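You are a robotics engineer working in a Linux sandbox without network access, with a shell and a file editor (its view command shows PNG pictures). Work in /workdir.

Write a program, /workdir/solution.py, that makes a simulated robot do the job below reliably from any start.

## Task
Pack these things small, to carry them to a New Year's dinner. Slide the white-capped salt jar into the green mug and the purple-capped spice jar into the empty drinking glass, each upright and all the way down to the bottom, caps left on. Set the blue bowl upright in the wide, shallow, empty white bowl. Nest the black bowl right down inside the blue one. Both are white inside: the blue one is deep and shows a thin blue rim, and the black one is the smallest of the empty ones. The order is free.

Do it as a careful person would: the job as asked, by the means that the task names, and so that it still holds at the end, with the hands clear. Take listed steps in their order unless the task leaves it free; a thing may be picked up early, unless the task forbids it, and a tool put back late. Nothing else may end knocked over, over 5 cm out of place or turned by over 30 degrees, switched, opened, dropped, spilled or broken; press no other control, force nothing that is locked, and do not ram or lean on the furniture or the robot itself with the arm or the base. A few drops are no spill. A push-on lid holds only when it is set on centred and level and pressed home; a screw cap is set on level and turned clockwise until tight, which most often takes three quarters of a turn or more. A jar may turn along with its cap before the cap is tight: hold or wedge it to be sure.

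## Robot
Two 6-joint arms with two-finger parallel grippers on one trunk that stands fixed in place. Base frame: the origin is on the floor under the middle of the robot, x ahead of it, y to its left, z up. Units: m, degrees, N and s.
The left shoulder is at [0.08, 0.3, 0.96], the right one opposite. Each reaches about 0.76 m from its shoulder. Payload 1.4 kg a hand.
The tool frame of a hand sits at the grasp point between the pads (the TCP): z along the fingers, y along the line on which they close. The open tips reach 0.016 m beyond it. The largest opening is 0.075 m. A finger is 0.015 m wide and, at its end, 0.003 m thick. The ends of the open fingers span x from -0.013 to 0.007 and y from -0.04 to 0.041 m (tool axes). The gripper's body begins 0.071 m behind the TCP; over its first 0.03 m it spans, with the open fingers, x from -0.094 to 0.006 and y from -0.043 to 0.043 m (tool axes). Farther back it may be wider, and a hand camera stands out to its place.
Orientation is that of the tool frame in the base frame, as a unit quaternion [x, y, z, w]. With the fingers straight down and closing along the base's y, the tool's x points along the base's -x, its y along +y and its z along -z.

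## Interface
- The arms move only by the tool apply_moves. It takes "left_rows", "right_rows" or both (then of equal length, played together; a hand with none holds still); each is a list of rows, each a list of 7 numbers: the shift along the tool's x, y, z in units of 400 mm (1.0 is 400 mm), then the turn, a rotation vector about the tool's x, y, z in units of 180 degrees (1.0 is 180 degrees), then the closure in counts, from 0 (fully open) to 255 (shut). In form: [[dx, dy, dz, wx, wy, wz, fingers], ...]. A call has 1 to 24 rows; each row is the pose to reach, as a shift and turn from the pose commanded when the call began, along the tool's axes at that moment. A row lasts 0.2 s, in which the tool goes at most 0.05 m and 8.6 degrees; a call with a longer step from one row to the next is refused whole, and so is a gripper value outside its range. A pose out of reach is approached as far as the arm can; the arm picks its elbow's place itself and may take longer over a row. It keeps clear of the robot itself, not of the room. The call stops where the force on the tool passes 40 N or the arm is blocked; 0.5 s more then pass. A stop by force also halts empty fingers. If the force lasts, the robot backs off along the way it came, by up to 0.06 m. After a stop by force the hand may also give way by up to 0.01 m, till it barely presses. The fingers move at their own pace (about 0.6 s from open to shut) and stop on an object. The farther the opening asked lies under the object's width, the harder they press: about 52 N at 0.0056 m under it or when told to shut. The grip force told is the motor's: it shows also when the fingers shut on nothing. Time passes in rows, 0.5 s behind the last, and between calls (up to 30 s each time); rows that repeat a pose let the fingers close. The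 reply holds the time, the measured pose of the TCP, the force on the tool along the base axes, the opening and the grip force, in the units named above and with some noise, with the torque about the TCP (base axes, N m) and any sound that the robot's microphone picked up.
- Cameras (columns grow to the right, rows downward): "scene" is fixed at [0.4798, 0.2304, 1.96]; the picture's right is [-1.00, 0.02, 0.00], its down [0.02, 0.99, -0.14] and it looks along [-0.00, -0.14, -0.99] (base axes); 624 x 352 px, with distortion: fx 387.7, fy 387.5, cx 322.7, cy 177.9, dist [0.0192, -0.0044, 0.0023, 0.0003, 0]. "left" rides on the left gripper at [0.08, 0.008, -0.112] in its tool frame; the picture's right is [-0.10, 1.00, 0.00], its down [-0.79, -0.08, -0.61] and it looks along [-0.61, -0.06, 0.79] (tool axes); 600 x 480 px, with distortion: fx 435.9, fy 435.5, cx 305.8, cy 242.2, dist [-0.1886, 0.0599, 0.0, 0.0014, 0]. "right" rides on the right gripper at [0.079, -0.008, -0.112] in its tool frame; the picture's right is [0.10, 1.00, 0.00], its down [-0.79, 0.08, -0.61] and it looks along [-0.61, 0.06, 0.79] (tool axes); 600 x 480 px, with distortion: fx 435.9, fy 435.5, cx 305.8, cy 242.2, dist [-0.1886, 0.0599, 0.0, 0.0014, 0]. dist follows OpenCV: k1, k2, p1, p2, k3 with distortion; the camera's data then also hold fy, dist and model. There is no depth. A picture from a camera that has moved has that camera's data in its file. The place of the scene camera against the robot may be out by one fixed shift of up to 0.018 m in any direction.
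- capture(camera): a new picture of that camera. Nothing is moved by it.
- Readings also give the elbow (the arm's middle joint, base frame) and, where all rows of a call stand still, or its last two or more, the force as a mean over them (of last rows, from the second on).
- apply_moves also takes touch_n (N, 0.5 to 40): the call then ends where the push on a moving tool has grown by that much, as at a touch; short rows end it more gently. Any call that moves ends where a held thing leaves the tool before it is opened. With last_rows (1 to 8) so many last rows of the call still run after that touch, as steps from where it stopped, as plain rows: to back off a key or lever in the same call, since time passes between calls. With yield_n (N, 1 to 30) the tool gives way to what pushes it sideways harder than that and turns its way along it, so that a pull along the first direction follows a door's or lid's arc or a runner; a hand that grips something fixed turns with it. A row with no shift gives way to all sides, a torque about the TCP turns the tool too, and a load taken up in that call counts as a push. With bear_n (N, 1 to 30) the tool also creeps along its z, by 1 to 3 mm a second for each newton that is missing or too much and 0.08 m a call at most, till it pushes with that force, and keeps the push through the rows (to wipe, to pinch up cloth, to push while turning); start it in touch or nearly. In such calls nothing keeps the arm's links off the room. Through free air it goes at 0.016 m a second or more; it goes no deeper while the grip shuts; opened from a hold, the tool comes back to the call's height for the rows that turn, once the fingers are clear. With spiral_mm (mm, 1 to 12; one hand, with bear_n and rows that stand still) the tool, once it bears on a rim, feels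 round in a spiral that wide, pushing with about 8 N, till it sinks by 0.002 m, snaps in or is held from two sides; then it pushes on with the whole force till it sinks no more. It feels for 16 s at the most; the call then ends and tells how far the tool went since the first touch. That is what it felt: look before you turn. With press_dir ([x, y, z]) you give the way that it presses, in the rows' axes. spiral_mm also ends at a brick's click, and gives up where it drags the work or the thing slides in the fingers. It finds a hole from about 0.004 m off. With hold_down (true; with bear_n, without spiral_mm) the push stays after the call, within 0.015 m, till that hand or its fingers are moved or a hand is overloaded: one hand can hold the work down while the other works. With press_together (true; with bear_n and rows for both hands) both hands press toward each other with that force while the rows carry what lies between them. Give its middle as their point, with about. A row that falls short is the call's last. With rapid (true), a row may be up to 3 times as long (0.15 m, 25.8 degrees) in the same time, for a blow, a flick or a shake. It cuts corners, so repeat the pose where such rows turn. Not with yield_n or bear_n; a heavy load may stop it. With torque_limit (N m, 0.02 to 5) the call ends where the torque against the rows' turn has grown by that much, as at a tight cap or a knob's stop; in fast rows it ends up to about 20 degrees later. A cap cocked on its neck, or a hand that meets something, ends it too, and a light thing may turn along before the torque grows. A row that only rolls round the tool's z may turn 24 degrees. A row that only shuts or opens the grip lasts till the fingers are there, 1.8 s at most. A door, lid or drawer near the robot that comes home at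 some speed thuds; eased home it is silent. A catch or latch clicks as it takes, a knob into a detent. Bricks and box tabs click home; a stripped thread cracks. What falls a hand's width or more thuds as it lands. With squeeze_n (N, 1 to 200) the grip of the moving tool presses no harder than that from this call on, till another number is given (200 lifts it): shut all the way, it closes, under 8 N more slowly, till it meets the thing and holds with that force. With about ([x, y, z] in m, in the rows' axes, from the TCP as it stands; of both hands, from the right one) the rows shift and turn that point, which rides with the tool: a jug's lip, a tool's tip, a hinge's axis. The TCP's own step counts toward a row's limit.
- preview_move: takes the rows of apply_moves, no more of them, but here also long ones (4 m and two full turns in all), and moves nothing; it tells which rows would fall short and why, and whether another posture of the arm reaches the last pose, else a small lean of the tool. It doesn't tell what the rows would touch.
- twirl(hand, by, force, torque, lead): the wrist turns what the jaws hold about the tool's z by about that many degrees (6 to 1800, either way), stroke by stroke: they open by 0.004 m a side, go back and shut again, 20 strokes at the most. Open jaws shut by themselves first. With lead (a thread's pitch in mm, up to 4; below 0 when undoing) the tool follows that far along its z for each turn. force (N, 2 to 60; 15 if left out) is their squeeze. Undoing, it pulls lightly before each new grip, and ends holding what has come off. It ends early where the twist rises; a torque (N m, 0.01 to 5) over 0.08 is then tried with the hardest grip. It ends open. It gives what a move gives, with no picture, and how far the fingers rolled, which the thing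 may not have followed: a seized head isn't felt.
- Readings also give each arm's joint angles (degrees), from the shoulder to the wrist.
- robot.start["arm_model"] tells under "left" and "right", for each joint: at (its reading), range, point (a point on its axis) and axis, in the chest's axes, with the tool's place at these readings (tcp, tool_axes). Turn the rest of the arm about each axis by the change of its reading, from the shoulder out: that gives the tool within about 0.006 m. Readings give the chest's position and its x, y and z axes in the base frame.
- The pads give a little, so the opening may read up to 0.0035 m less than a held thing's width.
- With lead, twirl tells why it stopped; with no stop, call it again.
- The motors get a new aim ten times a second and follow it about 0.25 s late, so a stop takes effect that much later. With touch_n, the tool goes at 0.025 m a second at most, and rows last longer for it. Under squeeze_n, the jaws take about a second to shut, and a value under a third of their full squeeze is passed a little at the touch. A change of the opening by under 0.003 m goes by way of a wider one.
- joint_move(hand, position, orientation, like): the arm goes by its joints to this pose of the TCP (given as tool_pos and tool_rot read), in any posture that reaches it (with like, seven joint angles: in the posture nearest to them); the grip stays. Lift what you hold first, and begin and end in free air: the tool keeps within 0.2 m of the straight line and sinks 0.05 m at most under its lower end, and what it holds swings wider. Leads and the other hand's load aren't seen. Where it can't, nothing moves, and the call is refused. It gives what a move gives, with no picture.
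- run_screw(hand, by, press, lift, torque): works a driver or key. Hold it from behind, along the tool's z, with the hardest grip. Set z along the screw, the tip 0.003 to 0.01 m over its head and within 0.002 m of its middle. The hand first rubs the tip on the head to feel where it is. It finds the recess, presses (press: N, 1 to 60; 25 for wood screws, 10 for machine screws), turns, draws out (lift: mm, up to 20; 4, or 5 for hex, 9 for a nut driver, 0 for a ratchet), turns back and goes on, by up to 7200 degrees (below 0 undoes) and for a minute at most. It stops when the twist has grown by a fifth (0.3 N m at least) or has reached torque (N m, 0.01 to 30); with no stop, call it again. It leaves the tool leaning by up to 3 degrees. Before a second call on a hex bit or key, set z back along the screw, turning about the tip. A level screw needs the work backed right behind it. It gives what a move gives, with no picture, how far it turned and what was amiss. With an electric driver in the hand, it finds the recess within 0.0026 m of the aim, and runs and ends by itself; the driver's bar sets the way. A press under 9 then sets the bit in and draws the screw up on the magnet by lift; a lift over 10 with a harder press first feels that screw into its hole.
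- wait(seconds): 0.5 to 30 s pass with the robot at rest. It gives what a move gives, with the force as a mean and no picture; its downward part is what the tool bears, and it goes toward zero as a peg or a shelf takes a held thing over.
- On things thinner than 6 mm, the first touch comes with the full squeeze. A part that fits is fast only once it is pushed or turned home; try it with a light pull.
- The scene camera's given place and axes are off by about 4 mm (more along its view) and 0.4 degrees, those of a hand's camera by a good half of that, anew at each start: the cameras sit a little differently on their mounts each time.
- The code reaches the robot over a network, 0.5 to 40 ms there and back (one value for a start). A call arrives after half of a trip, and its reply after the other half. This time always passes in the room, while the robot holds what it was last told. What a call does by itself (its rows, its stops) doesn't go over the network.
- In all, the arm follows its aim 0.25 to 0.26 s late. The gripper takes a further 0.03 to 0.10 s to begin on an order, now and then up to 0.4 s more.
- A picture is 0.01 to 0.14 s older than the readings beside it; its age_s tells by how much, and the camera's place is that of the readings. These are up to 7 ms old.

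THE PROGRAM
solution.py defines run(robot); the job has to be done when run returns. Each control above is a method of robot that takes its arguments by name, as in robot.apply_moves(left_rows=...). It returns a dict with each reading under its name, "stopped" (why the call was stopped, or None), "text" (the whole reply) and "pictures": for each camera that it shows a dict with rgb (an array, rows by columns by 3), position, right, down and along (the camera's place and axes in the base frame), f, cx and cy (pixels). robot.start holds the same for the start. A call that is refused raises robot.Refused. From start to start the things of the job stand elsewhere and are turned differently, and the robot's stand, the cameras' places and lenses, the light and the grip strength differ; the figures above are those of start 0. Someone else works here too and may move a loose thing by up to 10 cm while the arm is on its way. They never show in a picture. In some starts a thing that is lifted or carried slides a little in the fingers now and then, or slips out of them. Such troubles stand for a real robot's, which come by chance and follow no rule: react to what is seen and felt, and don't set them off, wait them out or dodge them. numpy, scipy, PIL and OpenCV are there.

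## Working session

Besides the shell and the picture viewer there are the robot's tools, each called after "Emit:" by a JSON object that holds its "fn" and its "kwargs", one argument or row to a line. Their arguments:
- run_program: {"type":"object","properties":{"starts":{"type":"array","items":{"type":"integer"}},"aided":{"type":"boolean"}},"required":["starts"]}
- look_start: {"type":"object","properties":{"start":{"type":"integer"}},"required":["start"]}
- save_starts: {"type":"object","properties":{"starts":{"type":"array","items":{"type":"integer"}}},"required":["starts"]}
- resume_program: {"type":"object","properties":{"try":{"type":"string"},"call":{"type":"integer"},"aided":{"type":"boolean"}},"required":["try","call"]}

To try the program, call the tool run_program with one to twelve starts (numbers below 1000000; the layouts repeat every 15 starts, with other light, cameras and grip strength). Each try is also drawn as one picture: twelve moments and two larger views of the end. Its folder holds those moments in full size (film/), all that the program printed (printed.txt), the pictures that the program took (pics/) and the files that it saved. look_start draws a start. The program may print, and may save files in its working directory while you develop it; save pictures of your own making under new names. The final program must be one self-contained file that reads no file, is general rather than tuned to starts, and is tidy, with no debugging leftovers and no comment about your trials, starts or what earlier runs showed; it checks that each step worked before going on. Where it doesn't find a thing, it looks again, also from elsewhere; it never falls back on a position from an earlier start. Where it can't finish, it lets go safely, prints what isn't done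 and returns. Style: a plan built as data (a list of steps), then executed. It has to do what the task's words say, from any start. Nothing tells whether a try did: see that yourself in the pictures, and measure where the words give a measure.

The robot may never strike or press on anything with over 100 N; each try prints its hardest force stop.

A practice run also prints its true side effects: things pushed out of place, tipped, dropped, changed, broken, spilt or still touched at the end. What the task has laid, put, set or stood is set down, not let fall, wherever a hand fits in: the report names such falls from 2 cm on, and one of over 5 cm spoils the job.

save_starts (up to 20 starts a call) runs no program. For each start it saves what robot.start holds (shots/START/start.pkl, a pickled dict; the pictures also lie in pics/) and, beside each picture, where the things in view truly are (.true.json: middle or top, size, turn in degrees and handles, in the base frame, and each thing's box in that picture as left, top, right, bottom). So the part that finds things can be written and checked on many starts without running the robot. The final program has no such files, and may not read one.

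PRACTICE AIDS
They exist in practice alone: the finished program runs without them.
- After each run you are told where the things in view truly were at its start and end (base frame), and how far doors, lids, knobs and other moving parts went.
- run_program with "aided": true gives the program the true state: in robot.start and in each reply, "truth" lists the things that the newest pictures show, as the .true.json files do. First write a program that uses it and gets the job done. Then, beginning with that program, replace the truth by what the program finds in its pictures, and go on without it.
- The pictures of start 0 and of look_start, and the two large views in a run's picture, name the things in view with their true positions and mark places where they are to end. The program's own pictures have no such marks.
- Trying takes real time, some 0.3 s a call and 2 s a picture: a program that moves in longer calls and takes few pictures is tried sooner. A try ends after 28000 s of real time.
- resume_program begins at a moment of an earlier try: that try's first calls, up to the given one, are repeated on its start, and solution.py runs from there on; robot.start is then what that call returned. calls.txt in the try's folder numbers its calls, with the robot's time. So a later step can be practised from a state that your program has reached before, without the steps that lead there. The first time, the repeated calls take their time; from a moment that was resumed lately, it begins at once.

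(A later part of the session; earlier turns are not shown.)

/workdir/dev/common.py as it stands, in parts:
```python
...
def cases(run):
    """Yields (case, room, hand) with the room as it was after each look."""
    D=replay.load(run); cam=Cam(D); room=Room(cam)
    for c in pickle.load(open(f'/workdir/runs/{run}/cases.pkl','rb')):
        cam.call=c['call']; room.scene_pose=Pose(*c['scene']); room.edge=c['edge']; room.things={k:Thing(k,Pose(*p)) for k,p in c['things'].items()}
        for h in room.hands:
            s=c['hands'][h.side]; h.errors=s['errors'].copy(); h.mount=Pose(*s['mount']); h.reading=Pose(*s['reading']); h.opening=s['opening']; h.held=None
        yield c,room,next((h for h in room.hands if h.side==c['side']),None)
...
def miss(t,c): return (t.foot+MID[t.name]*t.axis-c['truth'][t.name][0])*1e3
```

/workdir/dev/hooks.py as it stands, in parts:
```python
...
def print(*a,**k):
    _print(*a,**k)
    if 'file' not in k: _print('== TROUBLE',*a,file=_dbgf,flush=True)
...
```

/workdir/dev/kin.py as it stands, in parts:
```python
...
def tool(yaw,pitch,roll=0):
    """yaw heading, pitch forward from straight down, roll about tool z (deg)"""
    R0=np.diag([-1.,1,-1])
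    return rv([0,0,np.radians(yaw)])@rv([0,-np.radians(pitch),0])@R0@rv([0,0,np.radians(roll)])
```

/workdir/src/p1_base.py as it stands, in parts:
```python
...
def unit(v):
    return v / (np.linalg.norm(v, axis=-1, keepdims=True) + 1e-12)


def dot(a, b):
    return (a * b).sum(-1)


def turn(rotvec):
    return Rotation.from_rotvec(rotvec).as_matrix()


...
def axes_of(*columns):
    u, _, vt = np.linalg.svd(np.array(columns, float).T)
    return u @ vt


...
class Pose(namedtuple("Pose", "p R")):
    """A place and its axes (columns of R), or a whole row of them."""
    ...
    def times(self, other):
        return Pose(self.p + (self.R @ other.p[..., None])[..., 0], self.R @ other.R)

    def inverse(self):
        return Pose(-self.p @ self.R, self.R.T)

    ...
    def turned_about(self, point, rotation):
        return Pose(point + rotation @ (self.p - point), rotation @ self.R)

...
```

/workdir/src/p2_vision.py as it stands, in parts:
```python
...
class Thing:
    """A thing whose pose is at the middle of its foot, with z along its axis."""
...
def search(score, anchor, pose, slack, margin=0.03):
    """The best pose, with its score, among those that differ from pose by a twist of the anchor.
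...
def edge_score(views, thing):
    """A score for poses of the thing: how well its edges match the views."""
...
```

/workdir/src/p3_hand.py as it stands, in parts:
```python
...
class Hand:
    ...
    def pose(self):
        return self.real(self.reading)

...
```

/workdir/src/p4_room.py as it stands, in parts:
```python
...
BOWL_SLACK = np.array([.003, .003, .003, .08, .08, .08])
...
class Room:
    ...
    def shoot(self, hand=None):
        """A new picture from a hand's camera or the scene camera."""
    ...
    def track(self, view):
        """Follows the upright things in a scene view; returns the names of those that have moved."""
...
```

View /tmp/m.png

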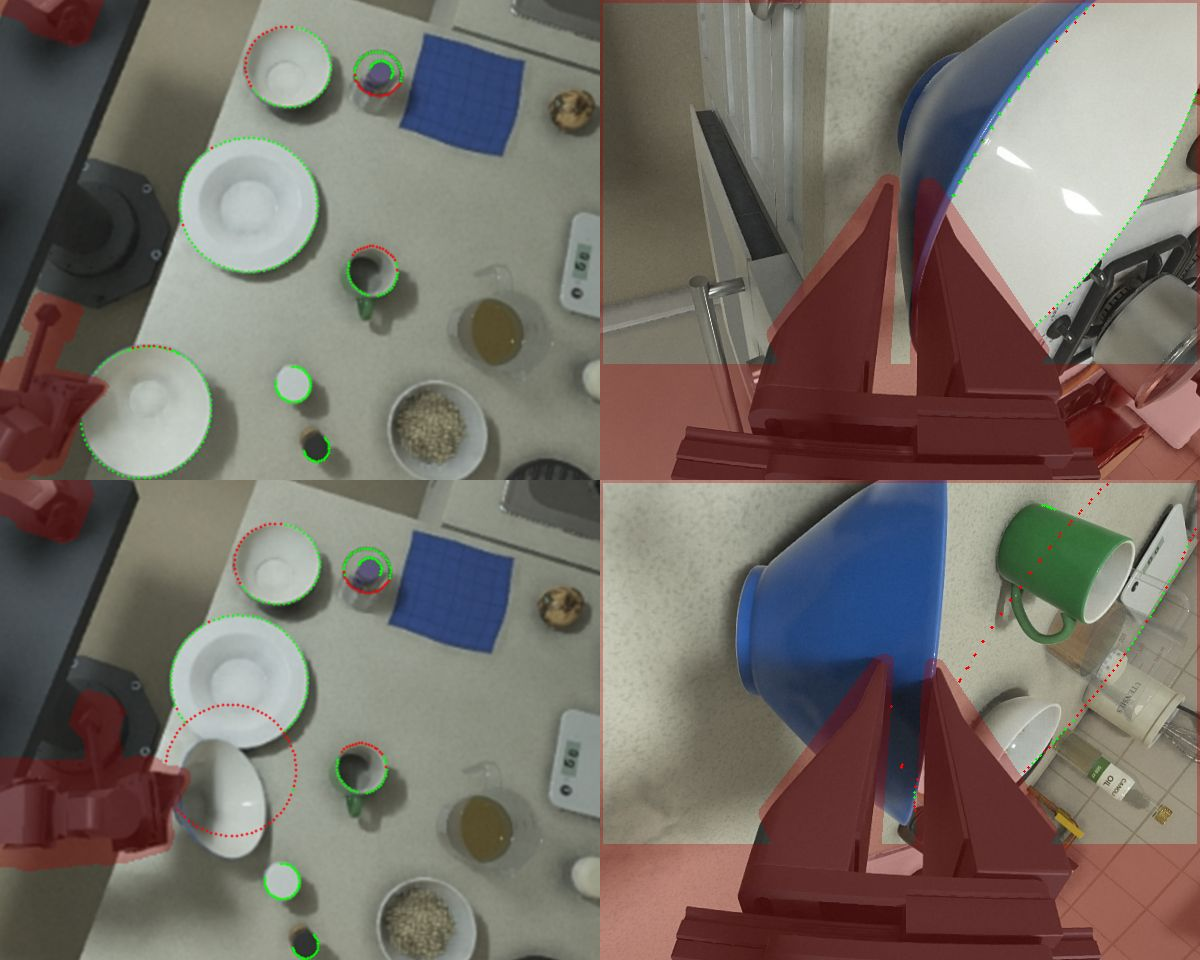

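```bash
cd /workdir && awk '/== seek blue/{f=1} /MOVE salt/{f=0} f' runs/039_start201/debug.txt | grep -E "^LOOK|^       [a-z]{3}[0-9]|==|foot |MOVE" | grep -v route | cut -c1-190 | head -60; ls runs/039_start201/look*h.jpg | tr '\n' ' ' | sed 's/runs\/039_start201\///g'
```

```text
== seek blue
LOOK  UNSEEN {'blue'} hand [-1.   0.3  0.9] white[-0.2 -3.7  1.3] blue[ 0.3 -1.1  3.8]
       whi36/81 blu56/72 bla51/59 sal27/27 spi28/28 mug34/44 gla29/48 pep26/26 || whi44/118 blu28/202 bla60/60 sal37/41 spi58/80 mug73/111 gla26/47
   foot blue  (array([486.7, 179. , 921.1]), 'tilt', 0.2, 'in', 'white', ['48/72', '199/204'])
MOVE black ('left', 'merit', 25, 'pitch', 9, 'blue', array([0.49, 0.18, 0.94]), array([0., 0., 1.]))
== pick 
LOOK   hand [-0.8  0.1  0.9] blue[-0.3 -3.7  0.6] black[-0.3 -2.7  0.2]
       whi57/84 blu48/72 bla58/60 sal27/27 spi28/28 mug34/44 gla28/48 pep26/26 || bla78/78 spi69/84 gla37/57
LOOK   hand [-0.7  0.  -0.2] blue[-0.3 -3.5  0.6] black[ 0.1 -2.7  0.1]
       whi57/84 blu48/72 bla42/48 sal27/27 spi28/28 mug33/44 gla28/48 pep26/26 || bla80/96 spi48/86 gla44/100
LOOK   hand [-0.   0.  -0.7] blue[-0.3 -3.5  0.6] black[ 0.1 -2.5 -0.2]
       whi57/84 blu50/72 bla37/47 sal27/27 spi28/28 mug33/44 gla28/48 pep26/26 || bla114/129 spi31/43 gla22/82
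LOOK   hand [ 0.2 -0.4 -0.2] blue[-0.3 -3.6  0.6] black[ 0.1 -2.6  0.1]
       whi54/84 blu49/72 bla38/45 sal27/27 spi28/28 mug34/44 gla27/48 pep26/26 || bla109/113 spi26/30
LOOK   hand [-0.3 -0.3 -1.7] grip [ 6.8 10.3  1.8] [-4.6 -1.3  4.9] score 0.78 blue[-0.3 -3.5  0.6] black[ 0.5 -3.9 -0.1]tilt7.4/8
       whi54/84 blu48/72 bla34/40 sal27/27 spi28/28 mug32/44 gla27/48 pep26/26 || bla68/83 spi42/48 gla53/101
== place 
LOOK   hand [-0.6  1.4  1. ] grip [ 0. -0. -0.] [-0. -0.  0.] score 0.69 blue[-0.2 -2.5  0.6] black[-1.4 -4.5  0.9]tilt0.6/1
       whi33/72 blu30/61 bla25/44 sal27/27 spi28/28 mug33/44 gla25/48 pep26/26 || bla71/84 spi77/111 mug0/14 gla89/112
LOOK   hand [ 0.1 -0.6  0.2] grip [0. 0. 0.] [0. 0. 0.] score 0.69 blue[-2.5 -3.8  0.6] black[-1.3 -3.4  1.8]
       whi44/61 blu8/41 bla31/43 sal27/27 spi28/28 mug33/44 gla33/48 pep26/26 || blu9/40 bla77/83 sal0/19 spi78/104 mug20/127 gla66/93
LOOK  UNSEEN {'blue'} hand [0.4 1.2 0.9] grip [ 0. -0. -0.] [0. 0. 0.] score 0.69 blue[-6.4 -3.6  0.6] black[-1.1 -4.6  2.9]tilt0.4/1
       whi35/62 blu9/41 bla30/43 sal27/27 spi28/28 mug34/44 gla32/48 pep26/26 || blu3/41 bla50/86 sal0/21 spi81/104 mug19/130 gla73/102
   foot blue UNSEEN (array([480.5, 179.4, 921.1]), 'tilt', 0.1, 'in', 'white', ['9/41', '3/41'])
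== TROUBLE the blue bowl isn't at its place
== place 
LOOK  UNSEEN {'blue'} hand [0.2 0.2 0.2] grip [0. 0. 0.] [-0. -0.  0.] score 0.70 blue[-6.4 -3.6  0.6] black[-0.8 -4.5  3.4]tilt0.5/1
       whi34/61 blu9/41 bla30/43 sal27/27 spi28/28 mug34/44 gla32/48 pep26/26 || whi9/48 blu5/41 bla81/83 sal0/21 spi81/104 mug21/153 gla69/101
   foot blue UNSEEN (array([480.5, 179.4, 921.1]), 'tilt', 0.1, 'in', 'white', ['9/41', '5/41'])
== TROUBLE the blue bowl isn't at its place
== place 
LOOK  UNSEEN {'blue'} hand [ 0.  -0.1  0.2] grip [0. 0. 0.] [ 0.  0. -0.] score 0.69 blue[-6.4 -3.6  0.6] black[ 0.3 -4.6  4.7]tilt0.6/1
       whi34/62 blu8/40 bla30/43 sal27/27 spi28/28 mug34/44 gla32/48 pep26/26 || whi9/48 blu6/40 bla51/83 sal0/23 spi81/104 mug19/153 gla67/102
   foot blue UNSEEN (array([480.5, 179.4, 921.1]), 'tilt', 0.1, 'in', 'white', ['8/40', '6/40'])
== TROUBLE the blue bowl isn't at its place
== put_aside 
== place 
LOOK  UNSEEN {'blue'} hand [ 0.2 -0.4 -2.5] grip [0. 0. 0.] [0. 0. 0.] score 0.63 blue[-6.4 -3.6  0.6] black[-1.1 -5.2  1.2]tilt1.5/1
       whi37/47 blu9/39 bla19/36 sal27/27 spi28/28 mug36/45 gla29/48 pep26/26 || whi3/26 blu22/33 bla3/83 mug138/161 pep11/25
LOOK  UNSEEN {'blue'} hand [ 1.1 -0.2 -0.3] grip [0. 0. 0.] [-0.  0. -0.] score 0.79 blue[-6.4 -3.6  0.6] black[-1.  -5.5  1.4]tilt0.7/1
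       whi51/82 blu29/72 bla26/29 sal27/27 spi29/29 mug36/45 gla30/48 pep26/26 || bla51/82 sal96/107 mug118/131
    SET DOWN [-1.  -1.9  3.6] [ 1.1 -0.4 -0.1] sag [-0.3  0.4  0.4 -0.4 -0.2 -0.2] foot [ 458.6 -118.7  911.8] tilt 1.2 true (array([ 0.46, -0.11,  0.95]), 1)
== let_go 
LOOK  UNSEEN {'blue', 'black'} blue[-6.4 -3.6  0.6] black[ 0.6 -5.7  0. ]
       whi59/84 blu28/72 bla65/68 sal27/27 spi29/29 mug34/45 gla31/48 pep26/26
== seek blue
LOOK  UNSEEN {'blue', 'black'} hand [-0.6 -0.9  1.4] blue[-6.4 -3.6  0.6] black[ 0.6 -5.7  0. ]
       whi37/84 blu30/72 bla65/68 sal27/27 spi28/28 mug35/45 gla27/48 pep26/26 || whi74/150 blu29/183 bla112/112 sal15/15 spi49/73 mug90/139 gla26/46
   foot blue  (array([486.6, 178.7, 920.8]), 'tilt', 0.3, 'in', 'white', ['49/72', '181/181'])
== seek black
LOOK  UNSEEN {'black'} hand [ 0.2 -0.9  2.4] blue[-0.1 -4.1  0.3] black[ 0.6 -5.7  0. ]
       whi57/84 blu49/72 bla68/68 sal27/27 spi28/28 mug35/45 gla29/48 pep26/26 || whi41/42 blu112/118 bla166/207 sal61/64 spi33/49 mug123/138 gla6/38
   foot black  (array([ 454. , -118.8,  911.4]), 'tilt', 0.4, 'in', None, ['58/68', '202/206'])
MOVE black ('left', 'merit', 25, 'pitch', 9, 'blue', array([0.49, 0.18, 0.94]), array([0., 0., 1.]))
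== pick 
LOOK   hand [ 0.3 -0.3 -0.8] blue[-0.2 -3.8  0.3] black[-0.8 -5.8 -1.3]
       whi62/84 blu54/72 bla14/15 sal27/27 spi29/29 mug35/45 gla29/48 pep26/26 || bla163/185 sal69/77 mug86/97 pep2/12
LOOK   hand [ 1.8 -0.2 -0.3] blue[-0.3 -3.6  0.3] black[ 0.1 -6.  -1.2]
       whi56/84 blu49/72 bla55/55 sal27/27 spi29/29 mug35/45 gla30/48 pep26/26 || bla59/81
LOOK   hand [ 0.7  0.  -1.1] blue[-0.3 -3.6  0.3] black[ 0.4 -6.1 -1.1]
look053h.jpg look056h.jpg look061h.jpg look065h.jpg look070h.jpg look073h.jpg look079h.jpg look099h.jpg look105h.jpg look108h.jpg look113h.jpg look116h.jpg look122h.jpg look125h.jpg look129h.jpg look134h.jpg look153h.jpg look159h.jpg look162h.jpg look167h.jpg look170h.jpg look176h.jpg look179h.jpg look183h.jpg look186h.jpg look188h.jpg look190h.jpg look193h.jpg look197h.jpg look216h.jpg look224h.jpg look230h.jpg look233h.jpg look239h.jpg look243h.jpg look249h.jpg look252h.jpg look256h.jpg look275h.jpg look281h.jpg look285h.jpg look290h.jpg look293h.jpg look298h.jpg look301h.jpg look304h.jpg look324h.jpg 
```

```bash
cd /workdir && python3 - <<'EOF'
import cv2,numpy as np
r='/workdir/runs/039_start201/'
ims=[cv2.imread(r+f) for f in('look179s.jpg','look179h.jpg','look183s.jpg','look183h.jpg','look186s.jpg','look186h.jpg')]
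cv2.imwrite('/tmp/m.png',cv2.resize(np.vstack([np.hstack(ims[:2]),np.hstack(ims[2:4]),np.hstack(ims[4:])]),None,fx=.9,fy=.9))
EOF
```

```text
(no output)
```

View /tmp/m.png

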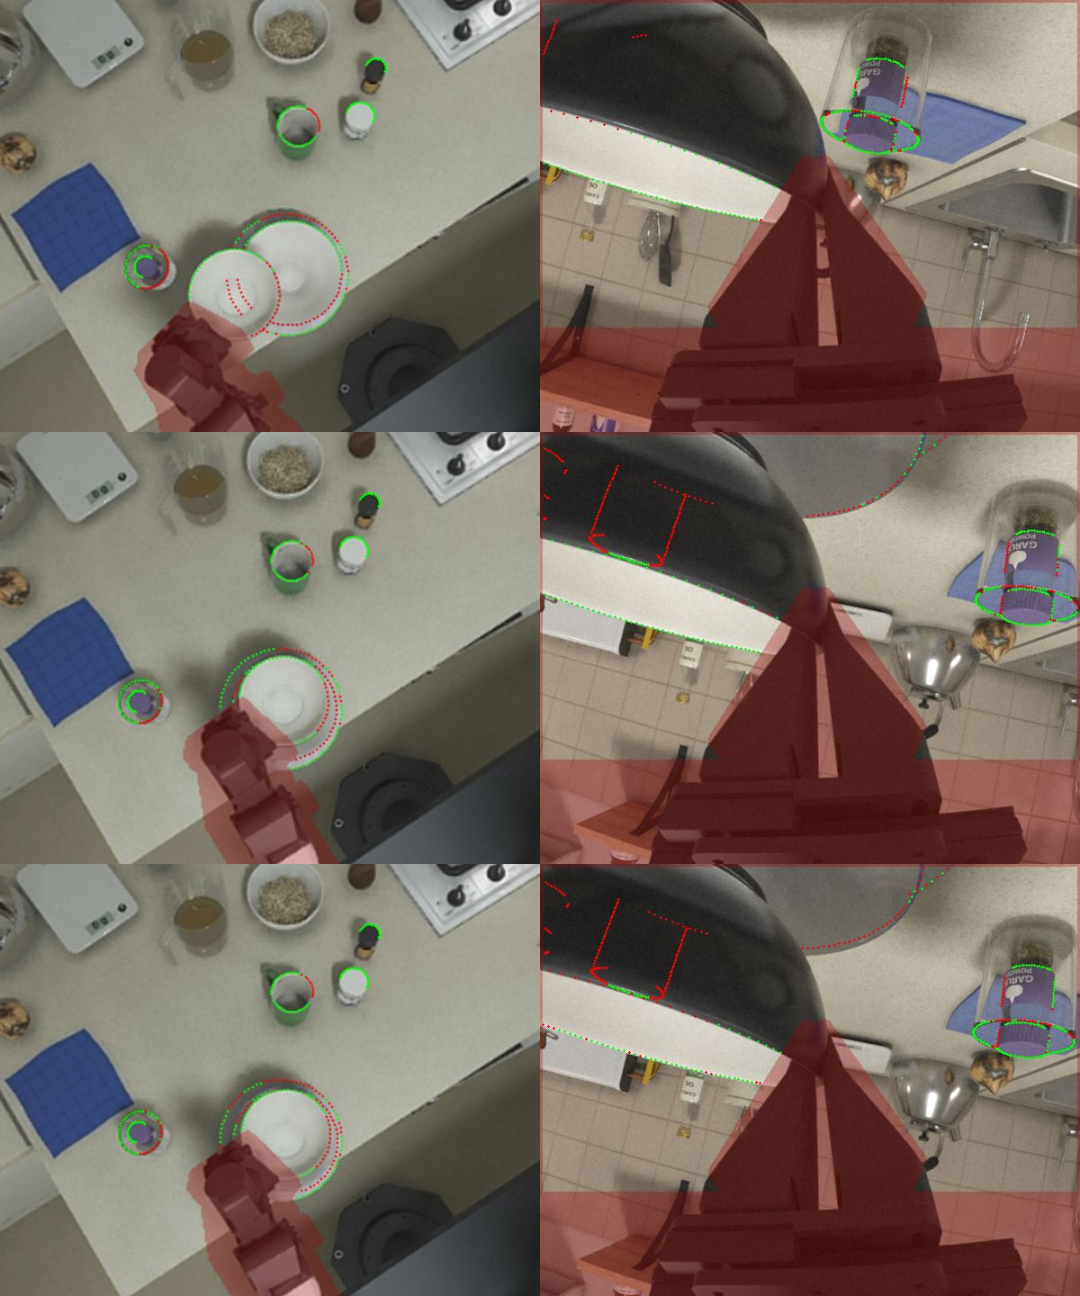

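```bash
cd /workdir && ls runs/038_start198/pics/*.png | sed 's/.*\///; s/.png//' | tr '\n' ' ' | cut -c900-; python3 - <<'EOF'
import cv2,numpy as np,glob
f=sorted(glob.glob('/workdir/runs/038_start198/pics/*.png'))
h=[x for x in f if 'scene' not in x][-12:]
ims=[cv2.putText(cv2.resize(cv2.imread(x),None,fx=.5,fy=.5,interpolation=cv2.INTER_AREA),x[-13:-4],(5,15),0,.5,(0,255,255)) for x in h]
s=cv2.imread([x for x in f if 'scene' in x][-1]); s=cv2.resize(s,(1200,677),interpolation=cv2.INTER_CUBIC)[80:560]
cv2.imwrite('/tmp/m.png',np.vstack([np.hstack(ims[i:i+4]) for i in (0,4,8)]+[s]))
EOF
```

```text
281_scene 282_right 290_scene 291_scene 294_scene 295_right 301_scene 302_right 304_scene 305_right 309_scene 310_right 313_scene 314_right 318_scene 319_right 321_scene 322_right 324_scene 325_right 339_scene 340_scene 343_scene 344_right 349_scene 350_right 354_scene 355_right 359_scene 360_right 364_scene 365_right 369_scene 370_right 372_scene 373_right 378_scene 379_right 381_scene 382_right 398_scene 399_scene 402_scene 403_left 
```

View /tmp/m.png

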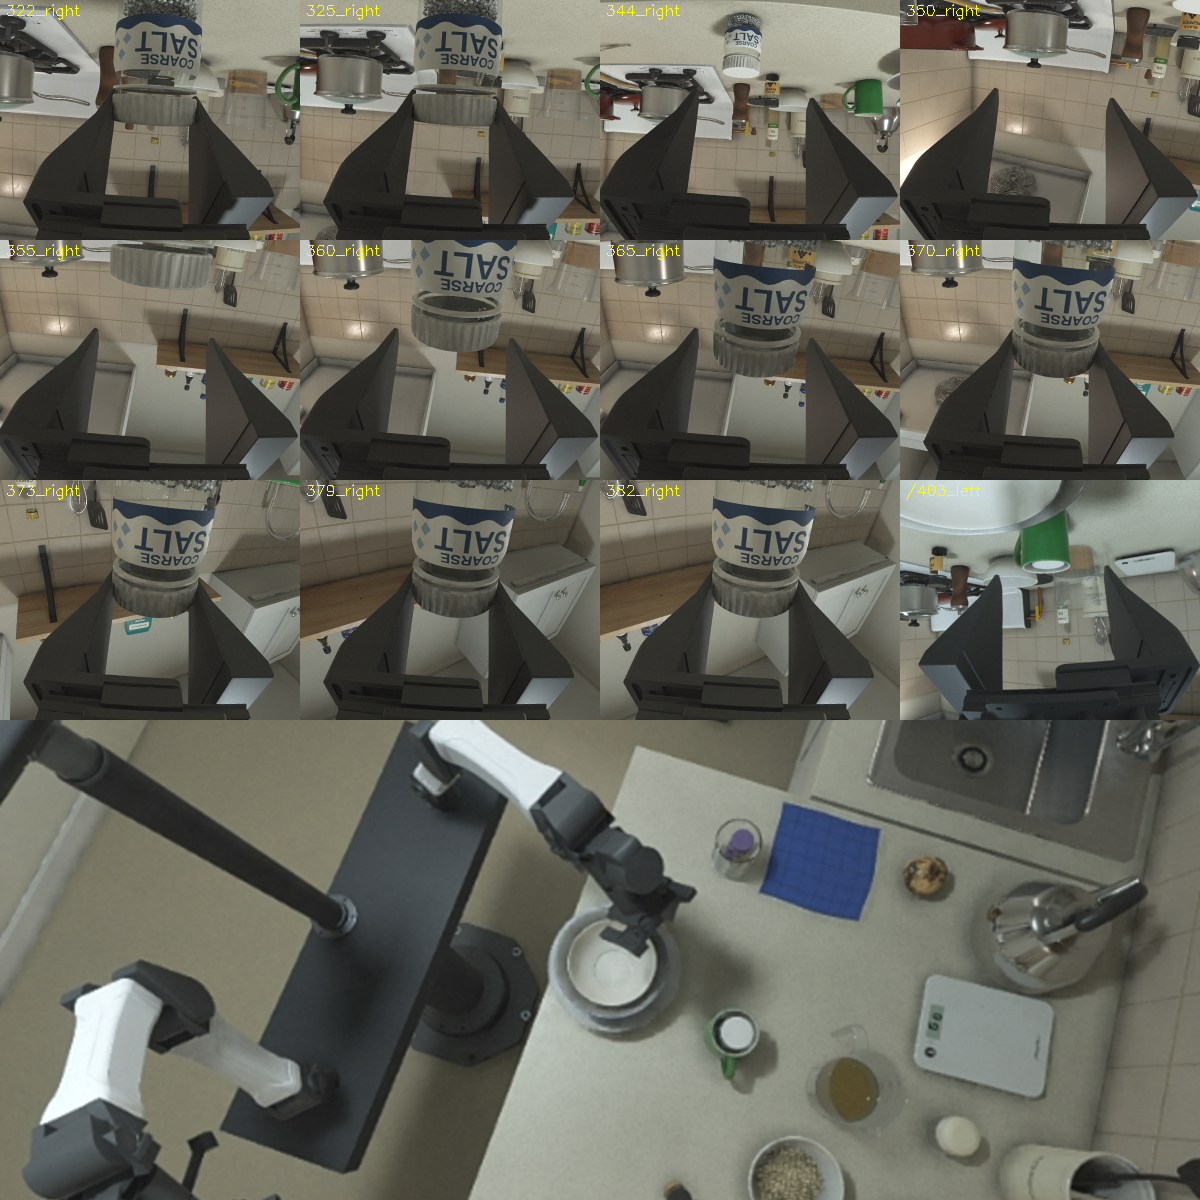

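```bash
cd /workdir
grep -n "w14.4" runs/032_start155/debug.txt | head -3 | cut -c1-160; n=$(grep -n "w14.4" runs/032_start155/debug.txt | head -1 | cut -d: -f1); sed -n "$((n-6)),$((n+8))p" runs/032_start155/debug.txt | grep -v "^       miss" | cut -c1-170
cat > dev/t_dangle.py <<'EOF'
from common import *
first=None
for c,room,hand in cases('039_start198'):
    if not(122<=c['call']<=172) or not hand: continue
    s=c['hands'][hand.side]; bowl=room.things['blue']
    if first is None: first=Pose(*s['grip']); print('first grip',first.p*1e3,first.R[:,2])
    hand.held=bowl; hand.grip=first; bowl.pose=hand.pose.times(first)
    views=[room.shoot().view,room.shoot(hand).view]; tool=hand.pose
    out=unit(tool.p-bowl.top-dot(tool.p-bowl.top,bowl.axis)*bowl.axis); rim=bowl.top+bowl.radius*out
    o=[]
    for a in (0,25,50):
        t0=time.time()
        g=Thing('blue',bowl.pose.turned_about(tool.p,turn(np.radians(a)*np.cross(out,bowl.axis))))
        anchor=Pose(tool.p,axes_of(np.cross(tool.R[:,1],g.axis),tool.R[:,1],g.axis))
        f,m=search(edge_score(views,g),anchor,g.pose,3*BOWL_SLACK,0.0)
        g.pose=f; rel=tool.inverse().times(f); r=(g.top+g.radius*unit(tool.p-g.top-dot(tool.p-g.top,g.axis)*g.axis)-tool.p)@tool.R
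        o.append(f'{a}: {m:.2f} miss{np.linalg.norm(miss(g,c)):.0f} tilt{np.degrees(g.tilt):.0f} rel{np.degrees(np.arccos(dot(rel.R[:,2],first.R[:,2]))):.0f} rim{(r*1e3).round()}')
    print(c['call'],'true',c['truth']['blue'][1],'w',round(hand.opening*1e3,1),' | '.join(o),round(time.time()-t0,1))
EOF
cd dev && python3 t_dangle.py
```

```text
356:  #218 r n8 t321 d[-19.27  -6.12  -6.16] p[ 481.3 -238.8 1004.1] F[-1.9, 3.6, 2.9] w14.4 g51.0   
  #215 r n5 t311 d[ 11.62 -12.4   -0.46] p[ 472.3 -226.2 1011.2] F[3.6, 2.3, -6.1] w11.0 g51.6   
  #216 r n16 t315 d[ 28.4  -58.32   4.76] p[ 472.3 -232.4 1009.6] F[-3.4, 0.3, -0.1] w11.0 g50.7   
  #217 r n16 t318 d[ 38.16 -52.29   4.05] p[ 475.5 -236.1 1004.8] F[-1.5, 2.0, 7.2] w12.0 g51.0   
  #218 r n8 t321 d[-19.27  -6.12  -6.16] p[ 481.3 -238.8 1004.1] F[-1.9, 3.6, 2.9] w14.4 g51.0   
    SET DOWN [-1.4 23.3 -3. ] [18.3 -7.7 -8.4] sag [ -2.2  -5.8  15.  -22.9   8.7  15.8] foot [ 464.8 -186.9  893.3] tilt 19.8 true (array([ 0.49, -0.15,  0.96]), 4)
== let_go 
  #219 r n2 t322 d[0. 0. 0.] p[ 455.  -276.9  970.9] F[-0.2, 0.9, 2.4] w40.4 g0.2   
  #220 r n7 t324 d[-36.14  -1.95 -28.21] p[ 461.3 -287.7 1002.2] F[-4.6, -0.2, -2.8] w40.4 g0.0   
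  #221 r n4 t325 d[ -0.6   -9.51 -16.02] p[ 454.6 -297.9 1013.9] F[5.0, 1.0, 1.2] w40.4 g0.1   
first grip [ -2.51  23.12 107.66] [-0.06  0.63 -0.77]
122 true 10 w 10.8 0: 0.71 miss4 tilt10 rel0 rim[ -0.   4. -19.] | 25: 0.62 miss3 tilt10 rel0 rim[ -0.   4. -17.] | 50: 0.56 miss7 tilt15 rel5 rim[ -1.   4. -17.] 0.1
125 true 48 w 14.6 0: 0.22 miss86 tilt9 rel12 rim[ -4.  13. -23.] | 25: 0.35 miss9 tilt48 rel51 rim[-1.  8.  4.] | 50: 0.51 miss7 tilt49 rel53 rim[-3. 10.  8.] 0.1
128 true 46 w 14.6 0: 0.25 miss78 tilt8 rel14 rim[ -4.  13. -13.] | 25: 0.34 miss8 tilt46 rel51 rim[-2.  8.  6.] | 50: 0.52 miss7 tilt47 rel52 rim[-2.  9.  7.] 0.1
131 true 44 w 14.6 0: 0.26 miss66 tilt8 rel22 rim[-6. 12. -1.] | 25: 0.35 miss25 tilt40 rel46 rim[  5.   8. -10.] | 50: 0.52 miss8 tilt44 rel52 rim[-2. 10.  7.] 0.1
134 true 33 w 14.6 0: 0.31 miss111 tilt36 rel28 rim[-13.  14. -11.] | 25: 0.40 miss35 tilt30 rel42 rim[  6.   9. -12.] | 50: 0.55 miss8 tilt35 rel53 rim[-2. 10.  9.] 0.2
140 true 27 w 14.6 0: 0.34 miss48 tilt10 rel18 rim[ 0. -2.  4.] | 25: 0.49 miss16 tilt26 rel46 rim[-0. 10.  3.] | 50: 0.63 miss6 tilt29 rel54 rim[-3. 10. 11.] 0.1
143 true 36 w 14.6 0: 0.30 miss51 tilt3 rel30 rim[-6. 10. -0.] | 25: 0.41 miss19 tilt39 rel47 rim[-0. 10.  4.] | 50: 0.63 miss8 tilt37 rel52 rim[-2. 10.  9.] 0.1
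147 true 52 w 14.9 0: 0.36 miss22 tilt51 rel44 rim[ 1.  9. -2.] | 25: 0.40 miss22 tilt51 rel44 rim[ 1. 10. -2.] | 50: 0.61 miss7 tilt52 rel51 rim[ 1. 10.  8.] 0.1
153 true 80 w 14.6 0: 0.30 miss18 tilt79 rel45 rim[-1.  7. -3.] | 25: 0.37 miss16 tilt79 rel45 rim[-1.  8. -2.] | 50: 0.52 miss36 tilt81 rel47 rim[ -2.  20. -11.] 0.2
162 true 73 w 14.6 0: 0.53 miss24 tilt73 rel32 rim[ -5.   1. -11.] | 25: 0.58 miss23 tilt72 rel32 rim[-4.  2. -7.] | 50: 0.57 miss26 tilt73 rel31 rim[ -5.   3. -10.] 0.1
167 true 70 w 14.6 0: 0.53 miss19 tilt70 rel32 rim[-4.  2. -7.] | 25: 0.58 miss19 tilt70 rel32 rim[-4.  2. -8.] | 50: 0.56 miss19 tilt71 rel32 rim[-4.  4. -8.] 0.1
172 true 47 w 11.3 0: 0.57 miss7 tilt47 rel17 rim[-0.  2. -0.] | 25: 0.47 miss7 tilt47 rel17 rim[-0.  1. -1.] | 50: 0.07 miss103 tilt96 rel55 rim[ 1. 13. -1.] 0.1
```

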